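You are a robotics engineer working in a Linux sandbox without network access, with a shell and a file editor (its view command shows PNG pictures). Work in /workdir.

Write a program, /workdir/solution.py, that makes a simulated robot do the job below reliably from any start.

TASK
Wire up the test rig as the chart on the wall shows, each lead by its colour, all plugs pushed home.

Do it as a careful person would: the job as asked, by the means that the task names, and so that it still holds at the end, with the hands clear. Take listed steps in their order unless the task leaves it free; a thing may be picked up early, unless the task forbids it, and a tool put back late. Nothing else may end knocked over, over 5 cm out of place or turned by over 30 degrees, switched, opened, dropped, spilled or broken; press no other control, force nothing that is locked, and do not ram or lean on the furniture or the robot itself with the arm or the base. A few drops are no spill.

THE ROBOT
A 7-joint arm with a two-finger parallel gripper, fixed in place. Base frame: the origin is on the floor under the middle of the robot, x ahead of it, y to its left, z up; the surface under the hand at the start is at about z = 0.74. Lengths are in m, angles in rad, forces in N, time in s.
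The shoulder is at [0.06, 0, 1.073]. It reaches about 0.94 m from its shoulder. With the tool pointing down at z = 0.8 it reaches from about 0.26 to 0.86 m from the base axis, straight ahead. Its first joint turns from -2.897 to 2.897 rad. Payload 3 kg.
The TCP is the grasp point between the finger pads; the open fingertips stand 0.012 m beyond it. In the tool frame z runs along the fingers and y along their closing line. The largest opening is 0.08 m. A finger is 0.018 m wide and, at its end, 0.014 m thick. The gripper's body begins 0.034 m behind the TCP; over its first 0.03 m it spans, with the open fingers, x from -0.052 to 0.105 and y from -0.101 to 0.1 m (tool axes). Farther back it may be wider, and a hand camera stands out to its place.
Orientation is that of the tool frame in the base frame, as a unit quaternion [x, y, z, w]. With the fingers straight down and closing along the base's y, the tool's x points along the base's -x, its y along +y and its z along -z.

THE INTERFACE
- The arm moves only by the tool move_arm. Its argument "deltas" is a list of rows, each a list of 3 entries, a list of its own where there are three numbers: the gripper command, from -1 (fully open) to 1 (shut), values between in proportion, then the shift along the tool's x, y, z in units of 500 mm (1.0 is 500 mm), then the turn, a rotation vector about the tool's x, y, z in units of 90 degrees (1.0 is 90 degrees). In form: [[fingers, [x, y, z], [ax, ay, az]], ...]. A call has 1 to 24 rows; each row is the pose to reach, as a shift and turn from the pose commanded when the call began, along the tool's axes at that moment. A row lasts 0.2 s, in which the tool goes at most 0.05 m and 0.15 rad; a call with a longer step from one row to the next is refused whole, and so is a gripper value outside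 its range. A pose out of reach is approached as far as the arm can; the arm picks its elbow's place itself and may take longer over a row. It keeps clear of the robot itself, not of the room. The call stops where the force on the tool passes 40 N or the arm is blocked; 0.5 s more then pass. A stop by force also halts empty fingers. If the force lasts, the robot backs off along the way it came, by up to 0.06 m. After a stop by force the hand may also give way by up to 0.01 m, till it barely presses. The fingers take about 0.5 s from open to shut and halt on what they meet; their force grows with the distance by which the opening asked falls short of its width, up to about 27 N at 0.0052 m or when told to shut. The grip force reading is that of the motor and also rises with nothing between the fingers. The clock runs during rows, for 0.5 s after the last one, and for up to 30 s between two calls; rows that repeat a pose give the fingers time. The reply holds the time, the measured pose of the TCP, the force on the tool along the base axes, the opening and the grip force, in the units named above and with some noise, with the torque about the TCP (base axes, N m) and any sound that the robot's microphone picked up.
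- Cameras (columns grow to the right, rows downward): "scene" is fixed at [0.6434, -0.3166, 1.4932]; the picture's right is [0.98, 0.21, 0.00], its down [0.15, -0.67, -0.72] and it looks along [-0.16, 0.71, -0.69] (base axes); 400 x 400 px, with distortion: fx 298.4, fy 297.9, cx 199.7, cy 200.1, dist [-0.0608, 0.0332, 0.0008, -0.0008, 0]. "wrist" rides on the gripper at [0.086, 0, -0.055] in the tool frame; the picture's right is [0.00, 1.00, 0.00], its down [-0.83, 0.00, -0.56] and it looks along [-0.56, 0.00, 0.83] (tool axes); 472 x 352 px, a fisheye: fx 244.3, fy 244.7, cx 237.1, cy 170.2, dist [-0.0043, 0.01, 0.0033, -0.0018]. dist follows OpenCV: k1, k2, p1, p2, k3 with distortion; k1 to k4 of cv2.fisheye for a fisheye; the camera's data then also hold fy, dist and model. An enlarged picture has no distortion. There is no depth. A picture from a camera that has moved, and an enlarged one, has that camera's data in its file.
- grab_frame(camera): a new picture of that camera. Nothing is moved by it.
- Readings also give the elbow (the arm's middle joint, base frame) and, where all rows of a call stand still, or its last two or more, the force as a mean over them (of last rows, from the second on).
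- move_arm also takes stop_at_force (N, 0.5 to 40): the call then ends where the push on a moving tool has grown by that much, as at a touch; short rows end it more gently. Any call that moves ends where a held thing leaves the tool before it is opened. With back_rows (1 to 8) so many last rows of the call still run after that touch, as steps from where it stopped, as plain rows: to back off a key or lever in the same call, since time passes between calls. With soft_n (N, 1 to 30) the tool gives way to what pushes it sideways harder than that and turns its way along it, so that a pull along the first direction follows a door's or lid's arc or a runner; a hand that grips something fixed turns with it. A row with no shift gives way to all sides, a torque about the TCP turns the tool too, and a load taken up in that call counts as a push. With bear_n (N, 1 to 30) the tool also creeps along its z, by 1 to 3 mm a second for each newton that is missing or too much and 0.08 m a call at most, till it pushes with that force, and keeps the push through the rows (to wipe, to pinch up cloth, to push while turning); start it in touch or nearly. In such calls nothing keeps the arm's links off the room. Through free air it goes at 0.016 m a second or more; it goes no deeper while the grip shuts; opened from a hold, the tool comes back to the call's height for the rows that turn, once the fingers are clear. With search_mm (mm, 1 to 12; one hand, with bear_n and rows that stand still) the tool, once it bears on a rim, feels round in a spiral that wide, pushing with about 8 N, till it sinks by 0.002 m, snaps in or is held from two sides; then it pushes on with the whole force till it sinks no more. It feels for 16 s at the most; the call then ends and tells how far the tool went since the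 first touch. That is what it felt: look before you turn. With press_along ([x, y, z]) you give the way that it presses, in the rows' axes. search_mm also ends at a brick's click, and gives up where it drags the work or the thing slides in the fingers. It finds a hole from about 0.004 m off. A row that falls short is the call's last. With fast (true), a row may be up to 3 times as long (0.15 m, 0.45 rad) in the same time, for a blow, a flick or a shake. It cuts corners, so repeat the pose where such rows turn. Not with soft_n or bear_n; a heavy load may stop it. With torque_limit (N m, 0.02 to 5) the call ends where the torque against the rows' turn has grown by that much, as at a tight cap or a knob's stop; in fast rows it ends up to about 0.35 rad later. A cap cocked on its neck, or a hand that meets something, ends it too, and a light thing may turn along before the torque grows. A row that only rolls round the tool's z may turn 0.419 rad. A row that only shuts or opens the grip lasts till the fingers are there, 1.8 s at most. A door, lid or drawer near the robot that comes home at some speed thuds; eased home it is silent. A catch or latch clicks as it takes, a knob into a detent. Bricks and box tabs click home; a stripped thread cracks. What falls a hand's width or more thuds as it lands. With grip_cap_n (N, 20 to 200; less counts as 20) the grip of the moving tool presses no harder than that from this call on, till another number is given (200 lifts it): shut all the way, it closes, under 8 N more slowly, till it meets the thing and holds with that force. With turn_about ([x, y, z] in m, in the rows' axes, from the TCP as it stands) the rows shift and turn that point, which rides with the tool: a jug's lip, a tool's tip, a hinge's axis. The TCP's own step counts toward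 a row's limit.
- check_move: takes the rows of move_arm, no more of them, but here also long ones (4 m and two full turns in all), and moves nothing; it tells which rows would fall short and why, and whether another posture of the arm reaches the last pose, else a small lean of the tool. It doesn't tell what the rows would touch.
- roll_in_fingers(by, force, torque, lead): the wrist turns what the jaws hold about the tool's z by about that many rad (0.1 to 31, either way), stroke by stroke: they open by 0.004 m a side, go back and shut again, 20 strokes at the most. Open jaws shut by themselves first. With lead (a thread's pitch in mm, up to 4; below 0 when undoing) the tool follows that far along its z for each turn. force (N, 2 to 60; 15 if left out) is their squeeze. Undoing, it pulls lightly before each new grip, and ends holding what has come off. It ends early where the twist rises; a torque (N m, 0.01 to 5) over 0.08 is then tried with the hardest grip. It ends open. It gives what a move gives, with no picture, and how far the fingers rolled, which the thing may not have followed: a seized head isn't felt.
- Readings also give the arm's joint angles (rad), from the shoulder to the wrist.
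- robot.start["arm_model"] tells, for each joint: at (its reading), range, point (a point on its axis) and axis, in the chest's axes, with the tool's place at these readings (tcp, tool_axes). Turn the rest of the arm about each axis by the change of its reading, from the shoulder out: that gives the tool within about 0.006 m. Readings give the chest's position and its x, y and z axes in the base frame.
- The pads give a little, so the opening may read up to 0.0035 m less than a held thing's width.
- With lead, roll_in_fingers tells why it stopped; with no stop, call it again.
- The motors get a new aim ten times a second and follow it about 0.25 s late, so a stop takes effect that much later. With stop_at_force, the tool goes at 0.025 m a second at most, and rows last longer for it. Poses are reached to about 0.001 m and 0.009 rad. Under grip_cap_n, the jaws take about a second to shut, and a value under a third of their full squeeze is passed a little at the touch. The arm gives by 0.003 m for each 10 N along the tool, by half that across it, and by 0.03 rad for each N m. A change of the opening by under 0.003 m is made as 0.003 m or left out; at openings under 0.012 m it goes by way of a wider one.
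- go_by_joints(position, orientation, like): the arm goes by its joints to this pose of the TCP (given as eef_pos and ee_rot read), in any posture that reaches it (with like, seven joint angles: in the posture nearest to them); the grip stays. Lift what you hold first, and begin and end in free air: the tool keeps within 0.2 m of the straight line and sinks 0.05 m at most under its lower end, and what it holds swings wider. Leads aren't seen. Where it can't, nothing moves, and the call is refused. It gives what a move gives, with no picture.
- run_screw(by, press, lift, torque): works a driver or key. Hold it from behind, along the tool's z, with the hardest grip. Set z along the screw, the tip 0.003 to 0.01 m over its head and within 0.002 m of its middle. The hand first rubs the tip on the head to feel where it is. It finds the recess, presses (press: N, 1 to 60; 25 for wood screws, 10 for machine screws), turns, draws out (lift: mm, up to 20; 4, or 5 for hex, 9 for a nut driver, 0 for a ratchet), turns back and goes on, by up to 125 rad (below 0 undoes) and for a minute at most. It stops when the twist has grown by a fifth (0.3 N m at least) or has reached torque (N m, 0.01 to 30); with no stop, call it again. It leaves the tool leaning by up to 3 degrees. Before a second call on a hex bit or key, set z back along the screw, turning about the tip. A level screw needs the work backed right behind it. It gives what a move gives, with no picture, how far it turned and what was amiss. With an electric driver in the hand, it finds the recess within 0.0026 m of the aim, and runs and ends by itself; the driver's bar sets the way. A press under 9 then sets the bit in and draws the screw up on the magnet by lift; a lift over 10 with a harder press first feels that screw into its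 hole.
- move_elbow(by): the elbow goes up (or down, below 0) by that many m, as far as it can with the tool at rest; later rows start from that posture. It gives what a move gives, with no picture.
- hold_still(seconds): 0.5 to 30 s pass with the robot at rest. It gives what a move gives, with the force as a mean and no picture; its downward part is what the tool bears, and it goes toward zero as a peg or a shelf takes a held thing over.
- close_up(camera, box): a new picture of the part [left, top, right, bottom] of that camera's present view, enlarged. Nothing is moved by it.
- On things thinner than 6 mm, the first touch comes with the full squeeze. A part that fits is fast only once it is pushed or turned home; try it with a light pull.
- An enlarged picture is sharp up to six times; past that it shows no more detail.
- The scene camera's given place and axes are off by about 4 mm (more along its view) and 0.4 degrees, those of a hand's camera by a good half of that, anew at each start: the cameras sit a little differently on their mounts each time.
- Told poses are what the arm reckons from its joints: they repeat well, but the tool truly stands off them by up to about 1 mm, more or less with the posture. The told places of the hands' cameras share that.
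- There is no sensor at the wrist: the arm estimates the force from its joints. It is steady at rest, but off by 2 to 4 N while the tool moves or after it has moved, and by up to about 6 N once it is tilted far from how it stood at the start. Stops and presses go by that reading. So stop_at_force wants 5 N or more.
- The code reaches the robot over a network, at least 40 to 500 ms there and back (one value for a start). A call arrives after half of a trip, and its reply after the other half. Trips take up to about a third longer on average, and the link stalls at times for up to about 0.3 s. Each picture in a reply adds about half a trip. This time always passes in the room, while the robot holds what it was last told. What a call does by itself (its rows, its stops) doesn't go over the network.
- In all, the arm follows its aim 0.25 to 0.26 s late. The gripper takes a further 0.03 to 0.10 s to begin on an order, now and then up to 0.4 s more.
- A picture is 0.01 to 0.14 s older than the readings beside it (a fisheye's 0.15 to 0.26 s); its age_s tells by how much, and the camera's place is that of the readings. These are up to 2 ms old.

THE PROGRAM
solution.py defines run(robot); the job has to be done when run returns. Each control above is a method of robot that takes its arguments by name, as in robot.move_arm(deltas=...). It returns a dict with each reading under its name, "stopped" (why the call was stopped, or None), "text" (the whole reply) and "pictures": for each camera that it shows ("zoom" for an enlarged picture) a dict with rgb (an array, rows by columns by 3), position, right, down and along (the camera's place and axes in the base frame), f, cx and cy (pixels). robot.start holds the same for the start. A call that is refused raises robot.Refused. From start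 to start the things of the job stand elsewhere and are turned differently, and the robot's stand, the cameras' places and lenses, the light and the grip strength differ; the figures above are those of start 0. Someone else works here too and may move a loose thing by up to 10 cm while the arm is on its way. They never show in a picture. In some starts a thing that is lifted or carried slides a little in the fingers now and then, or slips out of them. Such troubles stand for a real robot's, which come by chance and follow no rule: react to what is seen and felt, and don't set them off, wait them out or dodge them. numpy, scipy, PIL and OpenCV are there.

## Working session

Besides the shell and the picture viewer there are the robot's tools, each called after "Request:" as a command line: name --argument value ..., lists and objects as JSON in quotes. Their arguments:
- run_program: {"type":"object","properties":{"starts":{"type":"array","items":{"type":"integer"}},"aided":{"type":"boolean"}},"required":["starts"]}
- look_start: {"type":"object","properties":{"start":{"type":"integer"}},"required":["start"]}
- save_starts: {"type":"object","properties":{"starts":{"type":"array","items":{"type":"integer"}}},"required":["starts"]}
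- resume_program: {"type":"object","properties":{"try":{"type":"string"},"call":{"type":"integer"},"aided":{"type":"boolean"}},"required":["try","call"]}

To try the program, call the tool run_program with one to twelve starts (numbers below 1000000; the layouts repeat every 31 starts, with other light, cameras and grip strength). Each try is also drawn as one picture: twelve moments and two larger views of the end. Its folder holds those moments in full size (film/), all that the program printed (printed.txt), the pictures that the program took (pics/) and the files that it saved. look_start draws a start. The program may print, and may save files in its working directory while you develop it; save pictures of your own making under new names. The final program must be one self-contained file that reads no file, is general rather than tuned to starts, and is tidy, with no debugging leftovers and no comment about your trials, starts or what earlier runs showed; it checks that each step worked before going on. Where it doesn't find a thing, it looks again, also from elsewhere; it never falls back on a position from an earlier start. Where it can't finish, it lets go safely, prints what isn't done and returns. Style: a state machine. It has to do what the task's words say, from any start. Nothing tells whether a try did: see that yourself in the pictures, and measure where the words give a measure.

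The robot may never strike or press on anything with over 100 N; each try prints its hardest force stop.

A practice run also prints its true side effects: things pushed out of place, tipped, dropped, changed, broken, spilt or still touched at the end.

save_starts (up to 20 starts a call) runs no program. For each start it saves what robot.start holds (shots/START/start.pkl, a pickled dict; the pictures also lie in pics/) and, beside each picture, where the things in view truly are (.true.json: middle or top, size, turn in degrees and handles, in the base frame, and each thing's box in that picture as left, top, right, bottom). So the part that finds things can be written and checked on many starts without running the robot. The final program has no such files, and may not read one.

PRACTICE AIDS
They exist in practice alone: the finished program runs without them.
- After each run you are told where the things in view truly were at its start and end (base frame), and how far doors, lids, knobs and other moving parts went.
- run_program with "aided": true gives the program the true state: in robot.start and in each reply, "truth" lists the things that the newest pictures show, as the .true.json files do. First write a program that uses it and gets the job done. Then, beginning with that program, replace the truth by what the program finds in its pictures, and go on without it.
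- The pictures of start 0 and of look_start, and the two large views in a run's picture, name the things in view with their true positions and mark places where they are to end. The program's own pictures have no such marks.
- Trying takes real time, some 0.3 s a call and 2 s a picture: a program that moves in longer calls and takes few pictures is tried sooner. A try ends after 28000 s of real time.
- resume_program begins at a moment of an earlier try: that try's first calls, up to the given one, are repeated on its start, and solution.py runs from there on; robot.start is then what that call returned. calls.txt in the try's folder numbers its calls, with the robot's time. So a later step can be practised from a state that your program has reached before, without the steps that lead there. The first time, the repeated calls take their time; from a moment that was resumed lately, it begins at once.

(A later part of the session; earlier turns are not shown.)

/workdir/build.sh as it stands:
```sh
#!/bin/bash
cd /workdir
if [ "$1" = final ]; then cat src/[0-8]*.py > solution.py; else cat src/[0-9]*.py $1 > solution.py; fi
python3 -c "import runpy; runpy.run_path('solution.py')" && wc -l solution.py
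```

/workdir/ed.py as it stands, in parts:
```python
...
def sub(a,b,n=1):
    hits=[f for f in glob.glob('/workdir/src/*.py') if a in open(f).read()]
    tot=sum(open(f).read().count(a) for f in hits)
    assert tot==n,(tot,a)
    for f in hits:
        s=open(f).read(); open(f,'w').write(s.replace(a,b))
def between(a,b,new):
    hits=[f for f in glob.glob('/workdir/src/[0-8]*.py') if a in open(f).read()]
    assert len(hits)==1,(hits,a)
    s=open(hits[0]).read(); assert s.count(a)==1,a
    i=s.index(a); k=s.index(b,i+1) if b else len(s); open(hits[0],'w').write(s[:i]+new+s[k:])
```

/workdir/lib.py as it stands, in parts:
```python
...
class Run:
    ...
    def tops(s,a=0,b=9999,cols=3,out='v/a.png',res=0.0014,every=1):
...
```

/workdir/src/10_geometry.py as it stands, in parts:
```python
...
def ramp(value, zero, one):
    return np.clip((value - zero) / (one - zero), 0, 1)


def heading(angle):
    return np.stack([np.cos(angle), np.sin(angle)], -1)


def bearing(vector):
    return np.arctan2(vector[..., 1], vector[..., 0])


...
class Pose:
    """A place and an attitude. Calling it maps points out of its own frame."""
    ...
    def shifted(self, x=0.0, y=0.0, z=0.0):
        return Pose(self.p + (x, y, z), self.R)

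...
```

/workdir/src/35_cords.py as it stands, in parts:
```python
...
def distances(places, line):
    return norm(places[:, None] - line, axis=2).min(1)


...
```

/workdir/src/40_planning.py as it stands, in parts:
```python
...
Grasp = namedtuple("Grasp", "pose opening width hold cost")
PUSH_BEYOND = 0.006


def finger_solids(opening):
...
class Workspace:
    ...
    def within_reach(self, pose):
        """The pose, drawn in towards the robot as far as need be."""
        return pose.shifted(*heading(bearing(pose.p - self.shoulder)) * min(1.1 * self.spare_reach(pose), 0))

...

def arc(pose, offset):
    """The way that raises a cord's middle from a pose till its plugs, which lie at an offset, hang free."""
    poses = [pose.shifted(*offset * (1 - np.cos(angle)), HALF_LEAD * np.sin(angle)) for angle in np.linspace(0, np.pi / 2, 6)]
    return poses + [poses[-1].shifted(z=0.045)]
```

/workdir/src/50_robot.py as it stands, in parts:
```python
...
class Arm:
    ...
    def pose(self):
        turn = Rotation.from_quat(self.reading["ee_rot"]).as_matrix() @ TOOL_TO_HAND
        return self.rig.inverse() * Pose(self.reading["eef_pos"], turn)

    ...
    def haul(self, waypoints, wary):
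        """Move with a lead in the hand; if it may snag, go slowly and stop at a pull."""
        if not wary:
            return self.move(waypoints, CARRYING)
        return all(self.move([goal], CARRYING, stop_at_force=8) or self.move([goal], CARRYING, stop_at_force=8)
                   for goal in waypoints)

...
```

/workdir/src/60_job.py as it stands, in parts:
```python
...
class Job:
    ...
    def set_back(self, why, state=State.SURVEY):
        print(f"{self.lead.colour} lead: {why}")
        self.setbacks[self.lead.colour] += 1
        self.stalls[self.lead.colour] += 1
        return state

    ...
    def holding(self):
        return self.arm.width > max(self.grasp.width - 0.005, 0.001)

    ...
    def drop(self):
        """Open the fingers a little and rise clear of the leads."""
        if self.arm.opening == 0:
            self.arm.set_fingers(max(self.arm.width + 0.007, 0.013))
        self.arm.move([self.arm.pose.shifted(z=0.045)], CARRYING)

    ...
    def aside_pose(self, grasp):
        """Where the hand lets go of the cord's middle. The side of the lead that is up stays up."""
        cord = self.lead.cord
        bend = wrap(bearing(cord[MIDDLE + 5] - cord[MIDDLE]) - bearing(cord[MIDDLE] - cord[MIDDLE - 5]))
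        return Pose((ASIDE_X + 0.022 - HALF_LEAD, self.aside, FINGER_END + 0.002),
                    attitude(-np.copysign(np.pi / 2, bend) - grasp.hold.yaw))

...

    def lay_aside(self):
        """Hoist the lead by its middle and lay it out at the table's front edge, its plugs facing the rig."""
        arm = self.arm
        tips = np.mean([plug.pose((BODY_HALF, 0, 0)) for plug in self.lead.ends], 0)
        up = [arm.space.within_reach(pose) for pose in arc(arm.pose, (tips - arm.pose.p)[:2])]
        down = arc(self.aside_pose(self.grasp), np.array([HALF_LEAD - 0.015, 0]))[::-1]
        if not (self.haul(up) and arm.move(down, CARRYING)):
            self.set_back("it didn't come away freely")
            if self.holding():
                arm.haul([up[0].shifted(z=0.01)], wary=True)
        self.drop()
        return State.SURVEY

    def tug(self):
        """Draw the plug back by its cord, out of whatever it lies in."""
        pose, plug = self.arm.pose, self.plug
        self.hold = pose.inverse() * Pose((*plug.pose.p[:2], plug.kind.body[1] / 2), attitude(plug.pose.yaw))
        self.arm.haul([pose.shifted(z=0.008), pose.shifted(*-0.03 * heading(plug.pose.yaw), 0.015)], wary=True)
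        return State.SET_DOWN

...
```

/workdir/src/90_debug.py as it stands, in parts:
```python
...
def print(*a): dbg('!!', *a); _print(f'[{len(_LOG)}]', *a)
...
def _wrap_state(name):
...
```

```bash
cd /workdir && cat lib.py dl.sh ed.py mont.py exp/drag.py; cat t14.py; ls runs | tail -30; du -sh runs; df -h /workdir
```

```text
import glob,pickle,time,json,sys,os
for _f in sorted(glob.glob('/workdir/src/[0-8]*.py')):
    exec(compile(open(_f).read(),_f,'exec'))
from mont import mont
np.set_printoptions(precision=4,suppress=True,linewidth=170)
def load(path):
    d=json.load(open(path.replace('.png','.json'))); d['rgb']=cv2.imread(path)[...,::-1].copy(); return d
FLIP=np.diag([-1.,1,-1])
def hand_of(r): return Pose(r['eef_pos'],Rotation.from_quat(r['ee_rot']).as_matrix()@FLIP)
def bgr(v): return np.ascontiguousarray(np.clip(v.rgb,0,255).astype(np.uint8)[...,::-1])
def draw(im,v,plug,col=(255,255,0),scale=1):
    for part in PLUG_PARTS[plug.kind]:
        h=cv2.convexHull((((v.project(plug.pose(part))+.5)*scale-.5)*16).astype(np.int32))
        cv2.polylines(im,[h],True,col,1,cv2.LINE_AA,4)
    return im
def unplain(v):
    if isinstance(v,tuple) and v and isinstance(v[0],str) and v[0].startswith('#'):
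        n=v[0][1:]
        if n=='Pose': return Pose(v[1],v[2])
        if n in('dict','Counter'): return eval(n)({unplain(k):unplain(x) for k,x in v[1]})
        try: return globals()[n](*[unplain(x) for x in v[1:]])
        except Exception: return None
    if isinstance(v,list): return [unplain(x) for x in v]
    return v
def unpack(r):
    r=dict(r)
    if r.get('pictures'): r['pictures']={c:dict(p,rgb=cv2.imdecode(np.frombuffer(p['rgb'],np.uint8),1)[...,::-1]) for c,p in r['pictures'].items()}
    return r
class Run:
    class Refused(Exception): pass
    def __init__(s,name):
        d=s.dir='runs/'+name
        st,s.states,s.fits=pickle.load(open(d+'/a_states.pkl','rb')); s.start=unpack(st)
        s.log=[x for f in sorted(glob.glob(d+'/log*.pkl')) for x in pickle.load(open(f,'rb'))]; s.i=0; s.states.append((len(s.log),"end",*s.states[-1][2:]))
    def __getattr__(s,name):
        def call(**kw):
            if name=='move_arm':
                if s.log[s.i][0]==name: s.i+=1
                return s.reading(s.i)
            while s.log[s.i][0]!=name: s.i+=1
            s.j.arm.reading=s.reading(s.i)
            s.i+=1; return unpack(s.log[s.i-1][2])
        return call
    def reading(s,i): return ([s.start]+[l[2] for l in s.log[:i] if l[0]=='move_arm'])[-1]
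    def job(s,i):
        n,name,v,rig,me,op=[x for x in s.states if x[0]<=i][-1]
        j=s.j=Job(s); vars(j).update({k:x for k,x in unplain(v).items() if k in vars(j)}); j.arm.set_rig(unplain(rig)); j.camera.mount_error=me; j.arm.opening=op; j.arm.reading=s.reading(i); s.i=i
        return j
    def view(s,i,place=None):
        """view of call number i (1-based)"""
        j=s.job(i-1); p=list(unpack(s.log[i-1][2])['pictures'].values())[0]
        v=View(p,j.arm.rig.inverse(),j.camera.mount_error)
        if j.table_rgb is None or s.log[i-1][0]!='close_up': return v
        if place is None:
            d=v.rays()[v.rgb.shape[0]//2,v.rgb.shape[1]//2]; place=v.pose.p+d*(v.pose.p[2]-.005)/max(-d[2],.2)
        return j.look_at(place,0.03)
    def show(s,a,b,cols=5,scale=0.7,out='v/a.png'):
        ims=[]
        for i in (range(a,b+1) if isinstance(a,int) else a):
            if i<=len(s.log) and s.log[i-1][0]!='move_arm':
                v=s.view(i); im=bgr(v)
                for n,k,p in s.fits:
                    if n==i and unplain(p).match>.4: draw(im,v,unplain(p))
                cv2.putText(im,f"{i} {[x for x in s.states if x[0]<i][-1][1]}",(4,22),0,.7,(255,255,255),2); ims.append(im)
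        mont(ims,min(cols,len(ims)),out,scale)
    def tops(s,a=0,b=9999,cols=3,out='v/a.png',res=0.0014,every=1):
        ims=[]; xs=np.arange(0.02,-0.36,-res); ys=np.arange(0.45,-0.45,-res); P=points(xs[:,None],ys,0.008)
        for k,x in enumerate(s.states[:-1]):
            if x[1]=='survey' and a<=x[0]<=b:
                j=s.job(x[0]); im=np.zeros(P.shape); W=np.zeros(P.shape[:2])+1e-9
                for i in range(x[0],s.states[k+1][0]):
                    if s.log[i][0]=='close_up':
                        v=View(unpack(s.log[i][2])['pictures']['zoom'],j.arm.rig.inverse(),j.camera.mount_error); w=v.shows(P)&(W<.5); im+=v.at(v.rgb,P)*w[...,None]; W+=w
                if W.max()<.5: continue
                im=np.ascontiguousarray(np.clip(im/W[...,None]*120/j.table_rgb,0,255).astype(np.uint8)[...,::-1]); n=unplain(s.states[min(k+2,len(s.states)-1)][2])
                px=lambda p:(int((0.45-p[1])/res),int((0.02-p[0])/res))
                if n.get('plug'): cv2.arrowedLine(im,px(n['plug'].pose.p),px((-.005,n['socket'].y) if n.get('aside') is None else (-.33,n['aside'])),(255,255,0),1,cv2.LINE_AA,0,0.04)
                cv2.putText(im,str(x[0]),(4,im.shape[0]-8),0,.7,(255,255,255),2); ims.append(im)
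        mont(ims[::every],cols,out)
def survey_of(r,k=0):
    """plugs and maps of the k-th survey of a run"""
    idx=[i for i,x in enumerate(r.states) if x[1]=='survey'][k]; n=r.states[idx][0]; j=r.job(n)
    found=[]; paint={c:0 for c in (*LEAD_HUES,'white')}; things=0
    for y in (0.3,0,-0.3):
        middle=np.array([-0.15,y,0]); v=j.look_at(middle,0.17)
        things=np.maximum(things,v.at(v.things,MAP))
        for c in paint: paint[c]=np.maximum(paint[c],v.at(v.paint[c]*v.before_rig,MAP))
        for c,kind in {j.wiring[s]:s.kind for s in j.wiring if s not in j.seated}.items(): found+=find_plugs(v,c,kind,middle,0.19)
    return j,distinct(found),paint,things
#!/bin/bash
# dl.sh run from to
awk -v a=$2 -v b=$3 '/^\[[0-9]+\]/{n=substr($1,2)+0} n>=a&&n<=b' /workdir/runs/$1/debug.txt | sed 's/  */ /g; s/the force on the tool //' | cut -c1-170
import glob
def sub(a,b,n=1):
    hits=[f for f in glob.glob('/workdir/src/*.py') if a in open(f).read()]
    tot=sum(open(f).read().count(a) for f in hits)
    assert tot==n,(tot,a)
    for f in hits:
        s=open(f).read(); open(f,'w').write(s.replace(a,b))
def between(a,b,new):
    hits=[f for f in glob.glob('/workdir/src/[0-8]*.py') if a in open(f).read()]
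    assert len(hits)==1,(hits,a)
    s=open(hits[0]).read(); assert s.count(a)==1,a
    i=s.index(a); k=s.index(b,i+1) if b else len(s); open(hits[0],'w').write(s[:i]+new+s[k:])
import cv2,numpy as np,sys
def mont(ims,cols,out,scale=1):
    ims=[cv2.imread(i) if isinstance(i,str) else i for i in ims]
    if scale!=1: ims=[cv2.resize(i,None,fx=scale,fy=scale,interpolation=cv2.INTER_CUBIC if scale>1 else cv2.INTER_AREA) for i in ims]
    h=max(i.shape[0] for i in ims);w=max(i.shape[1] for i in ims)
    rows=(len(ims)+cols-1)//cols
    M=np.zeros((rows*h,cols*w,3),np.uint8)
    for k,i in enumerate(ims):
        if i.ndim==2: i=np.dstack([i]*3)
        M[k//cols*h:k//cols*h+i.shape[0],k%cols*w:k%cols*w+i.shape[1]]=i
    cv2.imwrite(out,M)
if __name__=='__main__':
    mont(sys.argv[4:],int(sys.argv[2]),sys.argv[1],float(sys.argv[3]))
def prepare(job):
    ops=[('green',16,0.005,0.33),('white',16,0.22,-0.33),('red',16,0.11,None),('purple',16,0.05,None),('yellow',10,0.005,None),('blue',16,0.22,-0.22),None]
    def survey(s):
        s.arm.opening=MAX_OPENING; s.look_from((-0.17,0,0.38),pitch=-0.3)
        op=ops.pop(0); found=[]; own=0; things=0; c=op[0] if op else 'red'
        kind=[k.kind for k in s.wiring if s.wiring[k]==c][0]
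        for y in (0.3,0,-0.3):
            m=np.array([-0.15,y,0]); v=s.look_at(m,0.17)
            things=np.maximum(things,v.at(v.things,MAP)); own=np.maximum(own,v.at(v.paint[c]*v.before_rig,MAP)); found+=find_plugs(v,c,kind,m,0.19)
        if not op: return State.PARK
        p=distinct(found)[:2]
        if len(p)<2: return State.SURVEY
        s.course=trace_cord(own,things,p[0].pose,p[1].pose); s.op=op; s.plug=p[0]; s.socket=SOCKETS[0]
        return State.SET_DOWN
    def drag(s):
        c,k,h,y=s.op; co=s.course; a=s.arm
        while co[k,0]<-0.3 or abs(co[k,1])>0.42: k-=1
        d=co[k+1]-co[k-1]; yaw=np.arctan2(d[1],d[0])
        P=min((Pose((*co[k],FINGER_END),attitude(yaw+f)) for f in (0,np.pi)),key=lambda P:abs(a.space.swing(P)-0.25))
        a.opening=0.018; s.go(P.shifted(z=0.02)); s.look_at(P.p*[1,1,0],0.04)
        a.move([P.shifted(z=-0.002)],GENTLE,stop_at_force=6); dbg('touch',_ps(a.pose),a.force)
        a.move([P.shifted(z=0.0006)],GENTLE); dbg('up',_ps(a.pose),a.force); a.set_fingers(0); print(c,'width',a.width,a.force); s.look_at(P.p*[1,1,0],0.04)
        dx=-0.38-co[16,0]; dy=0 if y is None else y-co[16,1]
        G=P.shifted(dx,dy,0.002)
        if h>0.2:
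            a.move([P.shifted(0.17*(1-np.cos(t)),0,0.17*np.sin(t)) for t in (.4,.8,1.2)]+[P.shifted(0.11,0,h)],CARRYING); s.robot.grab_frame(camera='scene')
            a.move([G.shifted(0.17,0,h)],CARRYING); s.robot.grab_frame(camera='scene')
            a.move([G.shifted(0.18*(1-np.cos(t))-0.01,0,0.19*np.sin(t)) for t in (1.5,1.3,1.1,.8,.4)]+[G],CARRYING)
        else:
            a.move([P.shifted(z=h),G.shifted(z=h),G],0.015)
        print('  end width',a.width); s.robot.grab_frame(camera='scene')
        a.set_fingers(0.016); a.move([a.pose.shifted(z=0.05)],CARRYING)
        return State.SURVEY
    Job.survey=survey; Job.set_down=drag; _wrap_state('survey'); _wrap_state('set_down'); Job.report=lambda s:None
from lib import *
COL=dict(red=(40,40,220),orange=(30,130,240),yellow=(30,210,230),green=(60,160,40),blue=(220,100,30),purple=(200,60,130),white=(255,255,255))
ims=[]
names=[f'012_start{s}' for s in [3,4,5,6,7,8,9,10,11,12,13,15]]+['011_start1','011_start2','011_start14']
for nm in names:
    if not os.path.exists(f'v/{nm}.pkl'):
        r=Run(nm); r.tops(0,40,1,out='v/t.png'); im=cv2.imread('v/t.png')[:272]
        j,found,paint,things=survey_of(r)
        pickle.dump((im,list(j.wiring.values()),[(p.colour,tuple(p.kind),p.pose.p,p.pose.R,p.match) for p in found],paint),open(f'v/{nm}.pkl','wb'))
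    im,w,found,paint=pickle.load(open(f'v/{nm}.pkl','rb')); wiring=dict(zip(SOCKETS,w)); found=[Plug(c,Kind(*k),Pose(p,R),m) for c,k,p,R,m in found]
    t=time.time()
    leads=[find_lead(paint,[s for s in SOCKETS if wiring[s]==c],[p for p in found if p.colour==c]) for c in paint]
    for a,b in permutations(leads,2):
        if lies_on(paint,a,b): b.under.add(a.colour)
    txt=[f'{"/".join(l.under)}>{l.colour}' for l in leads if l.under]; fixed=[]; moved=Counter(); seq=[]
    while leads:
        c,l,y=min(rank_moves(leads,fixed,moved),key=lambda m:m[0]+0.01*(m[2] is not None))
        if not seq: seq.append(f'{c:.1f} ({time.time()-t:.1f}s)')
        leads=[o for o in leads if o is not l]
        new=u_shape(-BODY_HALF,*(s.y for s in l.sockets)) if y is None else u_shape(ASIDE_X,y+.037,y-.037)
        for o in leads:
            o.under.discard(l.colour)
            if distances(new,o.cord).min()<.007: o.under.add(l.colour)
        if y is None: fixed.append(new); seq.append(l.colour[0].upper())
        else:
            leads.append(l._replace(cord=new,under=set())); moved[l.colour]+=1; seq.append(f'{l.colour[0]}{y*100:.0f}')
            cv2.polylines(im,[np.int32(np.stack([(0.45-new[:,1]),(0.02-new[:,0])],1)/0.0014*16)],False,COL[l.colour],1,cv2.LINE_AA,4)
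    print(nm,txt,*seq); cv2.putText(im,nm[9:]+': '+' '.join(seq[1:]),(50,266),0,.55,(255,255,0),2); ims.append(im)
mont(ims,3,'v/a.png')
010_start14
010_start2
011_start1
011_start14
011_start2
011_start3
012_start10
012_start11
012_start12
012_start13
012_start15
012_start3
012_start4
012_start5
012_start6
012_start7
012_start8
012_start9
013_start10
013_start4
013_start5
013_start8
014_start1
014_start14
014_start16
014_start3
014_start4
014_start9
015_start9
016_start9
1.1G	runs
Filesystem      Size  Used Avail Use% Mounted on
/dev/vda        252G  2.6G   79G   4% /
```

```bash
cd /workdir && rm -f v/a.png; python3 -c "
from lib import *
r=Run('014_start3'); r.tops(0,9999,3)
"; ./build.sh
```

```text
1608 solution.py
```

View /workdir/v/a.png

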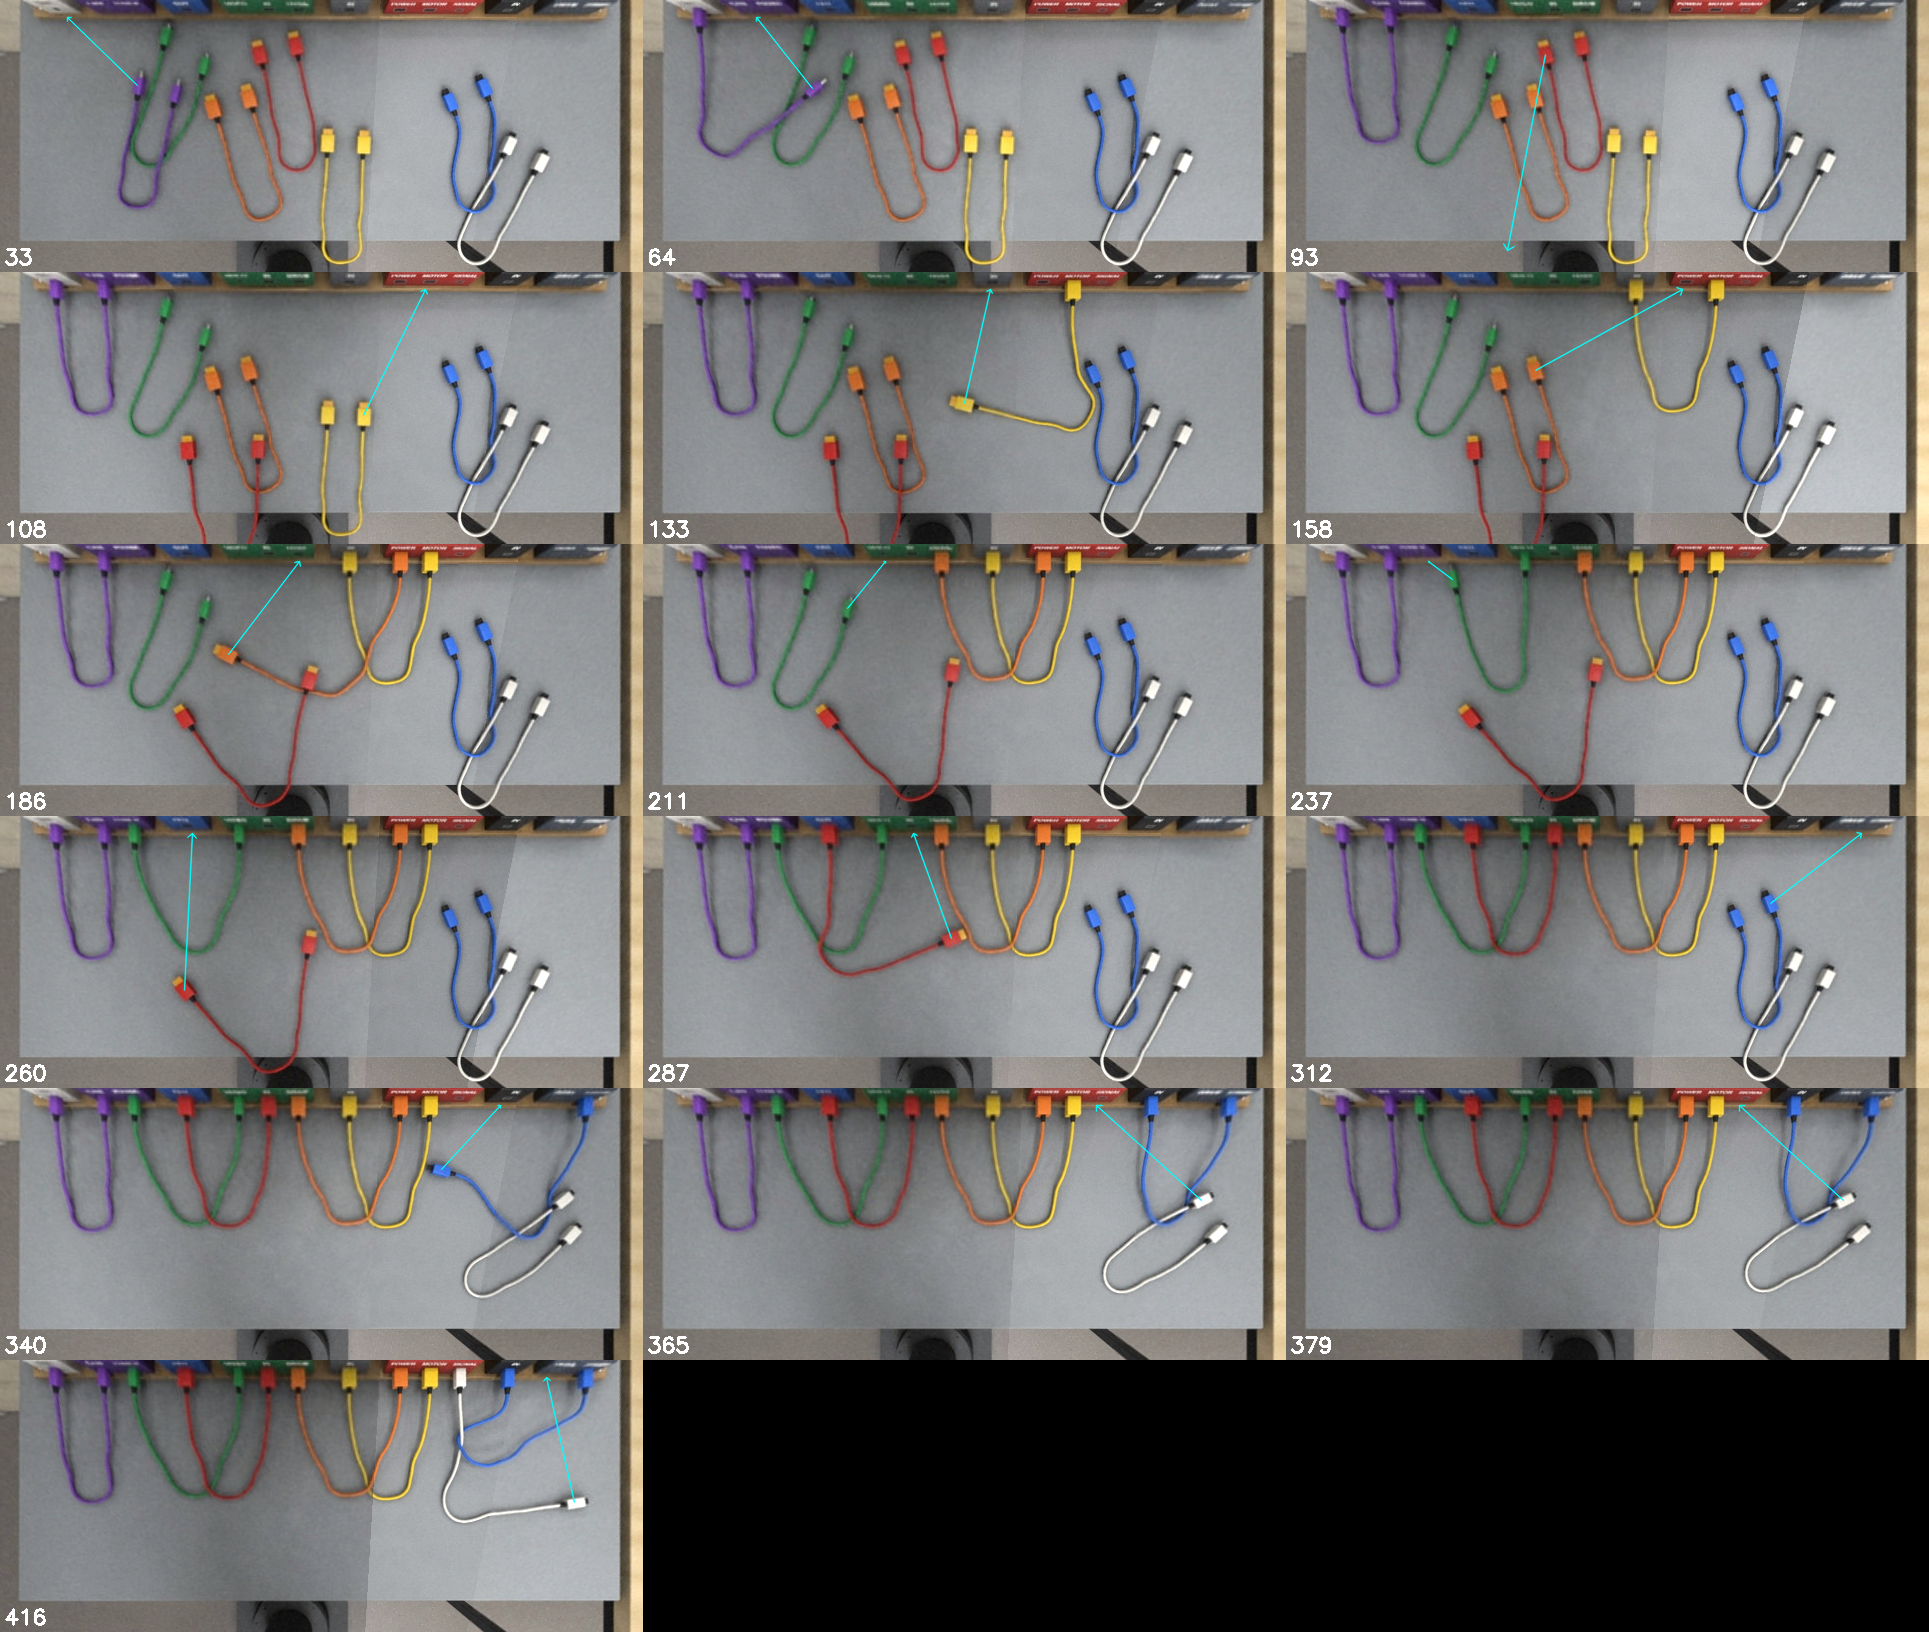

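```bash
cd /workdir && cp -r src old/src_ctx3 && python3 - <<'E'
from ed import *
between('def arc(pose, offset):','','''def towing(start, tips, goal):
    """The way that tows a lead by its middle, its plugs trailing on their tips, till they lie ahead of the goal."""
    def arc(pose, pivot):
        return [pose.shifted(*(pivot - pose.p[:2]) * (1 - np.cos(angle)), HALF_LEAD * np.sin(angle))
                for angle in np.linspace(0, TOW_SLOPE, 4)]
    target = goal.p[:2] + (HALF_LEAD - 0.005, 0)
    up, down = arc(start, tips), arc(goal, target)[::-1]
    ahead = HALF_LEAD * np.cos(TOW_SLOPE) * heading(bearing(np.minimum(target - tips, (-0.02, np.inf))))
    return up + [Pose((*place + ahead, down[0].p[2]), goal.R) for place in (tips, target)] + down


''')
sub('PUSH_BEYOND = 0.006\n','PUSH_BEYOND = 0.006\nTOW_SLOPE = 0.9\n')
between('    def lay_aside(self):','    def tug(self):','''    def lay_aside(self):
        """Tow the lead to the table's front edge and lay it out there, its plugs facing the rig."""
        arm = self.arm
        tips = np.mean([plug.pose((BODY_HALF, 0, 0))[:2] for plug in self.lead.ends], 0)
        way = [arm.space.within_reach(pose) for pose in towing(arm.pose, tips, self.aside_pose(self.grasp))]
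        if not self.haul(way):
            self.set_back("it didn't come away freely")
            if self.holding():
                arm.haul([arm.pose.shifted(z=0.025 - arm.pose.p[2])], wary=True)
        self.drop()
        return State.SURVEY

''')
E
cat > exp/tow.py <<'E'
def prepare(job):
    rng=np.random.default_rng(int(job.robot.start['eef_pos'][1]*1e4)%1000)
    done=[]
    def choose(s):
        global TOW_SLOPE
        c=[l for l in s.leads if l.colour not in done and min(p.match for p in l.ends)>0.6]
        if not c: return State.PARK
        l=min(c,key=lambda l:(len(l.under),np.mean([p.pose.p[0] for p in l.ends])))
        y0=np.mean([p.pose.p[1] for p in l.ends])
        ys=np.arange(-0.35,0.351,0.01); others=np.array([p.pose.p[:2] for o in s.leads if o is not l for p in o.ends])
        want=rng.uniform(0.03,0.22)
        cost=np.abs(np.abs(ys-y0)-want)+sum(ramp(distances(np.stack([ys*0+ASIDE_X,ys+d],1),others),0.05,0.03) for d in (-.037,0,.037))
        s.lead,s.aside,s.plug,s.socket=l,ys[cost.argmin()],l.ends[0],l.sockets[0]; done.append(l.colour)
        TOW_SLOPE=(0.9,0.7)[len(done)%2]
        print(l.colour,TOW_SLOPE,round(y0,2),round(s.aside,2))
        return State.TAKE_CORD
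    Job.choose=choose; _wrap_state('choose'); Job.report=lambda s:None
E
./build.sh exp/tow.py
```

```text
1630 solution.py
```

Request:
resume_program --try "014_start9" --call 1

```text
start 9: the program crashed; ended at 0 s after 0 calls; force stops 0; side effects: none; picture: runs/017_start9/film.png
truly, at the start (base frame, m): green lead middle [0.133, 0.623, 0.742]; green plug middle [0.195, 0.711, 0.745], turned -49.0 degrees; green plug middle [0.229, 0.671, 0.745], turned -49.0 degrees; purple lead middle [0.21, 0.48, 0.742]; purple plug middle [0.273, 0.567, 0.745], turned -51.0 degrees; purple plug middle [0.306, 0.527, 0.745], turned -51.0 degrees; orange lead middle [0.289, 0.469, 0.742]; orange plug middle [0.372, 0.54, 0.745], turned -74.0 degrees; orange plug middle [0.387, 0.49, 0.745], turned -74.0 degrees; red lead middle [0.413, 0.352, 0.742]; red plug middle [0.427, 0.458, 0.745], turned -21.0 degrees; red plug middle [0.475, 0.439, 0.745], turned -21.0 degrees; yellow lead middle [0.429, 0.256, 0.744]; yellow plug middle [0.461, 0.355, 0.745], turned -35.0 degrees; yellow plug middle [0.515, 0.328, 0.748], turned -39.0 degrees; blue lead middle [0.502, 0.303, 0.742]
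truly, at the end (base frame, m): green lead middle [0.133, 0.623, 0.742]; green plug middle [0.195, 0.711, 0.745], turned -49.0 degrees; green plug middle [0.229, 0.671, 0.745], turned -49.0 degrees; purple lead middle [0.21, 0.48, 0.742]; purple plug middle [0.273, 0.567, 0.745], turned -51.0 degrees; purple plug middle [0.306, 0.527, 0.745], turned -51.0 degrees; orange lead middle [0.289, 0.469, 0.742]; orange plug middle [0.372, 0.54, 0.745], turned -74.0 degrees; orange plug middle [0.387, 0.49, 0.745], turned -74.0 degrees; red lead middle [0.413, 0.352, 0.742]; red plug middle [0.427, 0.458, 0.745], turned -21.0 degrees; red plug middle [0.475, 0.439, 0.745], turned -21.0 degrees; yellow lead middle [0.429, 0.256, 0.744]; yellow plug middle [0.461, 0.355, 0.745], turned -35.0 degrees; yellow plug middle [0.515, 0.328, 0.748], turned -39.0 degrees; blue lead middle [0.502, 0.303, 0.742]
Traceback (most recent call last):
  File "solution.py", line 1603, in run
    _JOB = Job(_Rec(robot)); _JOB.state = ''
  File "solution.py", line 1068, in __init__
    self.camera = HandCamera(robot, self.arm)
                  ~~~~~~~~~~^^^^^^^^^^^^^^^^^
  File "solution.py", line 1040, in __init__
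    self.in_hand = View(robot.start["pictures"]["wrist"], (arm.rig * arm.pose).inverse())
                        ~~~~~~~~~~~~~~~~~~~~~~~^^^^^^^^^
KeyError: 'wrist'
```

Request:
resume_program --try "014_start9" --call 0

```text
refused: call: 1 to 561 in that try
```

```bash
cd /workdir && head -8 runs/014_start9/calls.txt | cut -c1-100; head -8 runs/014_start4/calls.txt | cut -c1-100
```

```text
1 0.1 s grab_frame
2 3.1 s move_arm
3 4.1 s move_arm
4 4.1 s grab_frame
5 4.2 s close_up
6 5.3 s move_arm
7 6.3 s move_arm
8 6.3 s grab_frame
1 0.1 s grab_frame
2 3.1 s move_arm
3 4.1 s move_arm
4 4.2 s grab_frame
5 4.3 s close_up
6 5.4 s move_arm
7 6.2 s move_arm
8 6.3 s grab_frame
```

Request:
resume_program --try "014_start9" --call 4

```text
start 9: the program ran to its end; ended at 273 s after 152 calls; force stops 0; side effects: none; picture: runs/018_start9/film.png
truly, at the start (base frame, m): green lead middle [0.133, 0.623, 0.742]; green plug middle [0.195, 0.711, 0.745], turned -49.0 degrees; green plug middle [0.229, 0.671, 0.745], turned -49.0 degrees; purple lead middle [0.21, 0.48, 0.742]; purple plug middle [0.273, 0.567, 0.745], turned -51.0 degrees; purple plug middle [0.306, 0.527, 0.745], turned -51.0 degrees; orange lead middle [0.289, 0.469, 0.742]; orange plug middle [0.372, 0.54, 0.745], turned -74.0 degrees; orange plug middle [0.387, 0.49, 0.745], turned -74.0 degrees; red lead middle [0.413, 0.352, 0.742]; red plug middle [0.427, 0.458, 0.745], turned -21.0 degrees; red plug middle [0.475, 0.439, 0.745], turned -21.0 degrees; yellow lead middle [0.429, 0.256, 0.744]; yellow plug middle [0.461, 0.355, 0.745], turned -35.0 degrees; yellow plug middle [0.515, 0.328, 0.748], turned -39.0 degrees; blue lead middle [0.502, 0.303, 0.742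]
truly, at the end (base frame, m): green lead middle [0.52, 0.043, 0.741]; green plug middle [0.579, 0.142, 0.745], turned -49.0 degrees; green plug middle [0.629, 0.063, 0.745], turned -60.0 degrees; purple lead middle [0.07, 0.65, 0.741]; purple plug middle [0.185, 0.652, 0.745], turned -106.0 degrees; purple plug middle [0.147, 0.569, 0.745], turned -120.0 degrees; orange lead middle [0.171, 0.384, 0.74]; orange plug middle [0.211, 0.483, 0.745], turned -49.0 degrees; orange plug middle [0.248, 0.451, 0.745], turned -41.0 degrees; red lead middle [0.13, 0.433, 0.743]; red plug middle [0.168, 0.541, 0.745], turned -33.0 degrees; red plug middle [0.221, 0.484, 0.756], turned -39.0 degrees; yellow lead middle [0.143, 0.47, 0.746]; yellow plug middle [0.209, 0.56, 0.747], turned -60.0 degrees; yellow plug middle [0.261, 0.424, 0.746], turned -114.0 degrees; blue lead middle [0.328, 0.224, 0.74]
[37] white 0.7 -0.33 -0.2
[52] yellow 0.9 -0.09 0.03
[65] purple 0.7 0.2 0.35
[79] orange 0.9 0.11 0.15
[95] green 0.7 0.36 -0.32
[112] blue 0.9 -0.16 -0.06
[128] red 0.7 0.0 0.23
t=273 real=407 cpu=24 calls=152
```

```bash
cd /workdir && rm -f v/a.png; python3 -c "
from lib import *
r=Run('018_start9'); r.tops(0,9999,3)
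"
```

```text
(no output)
```

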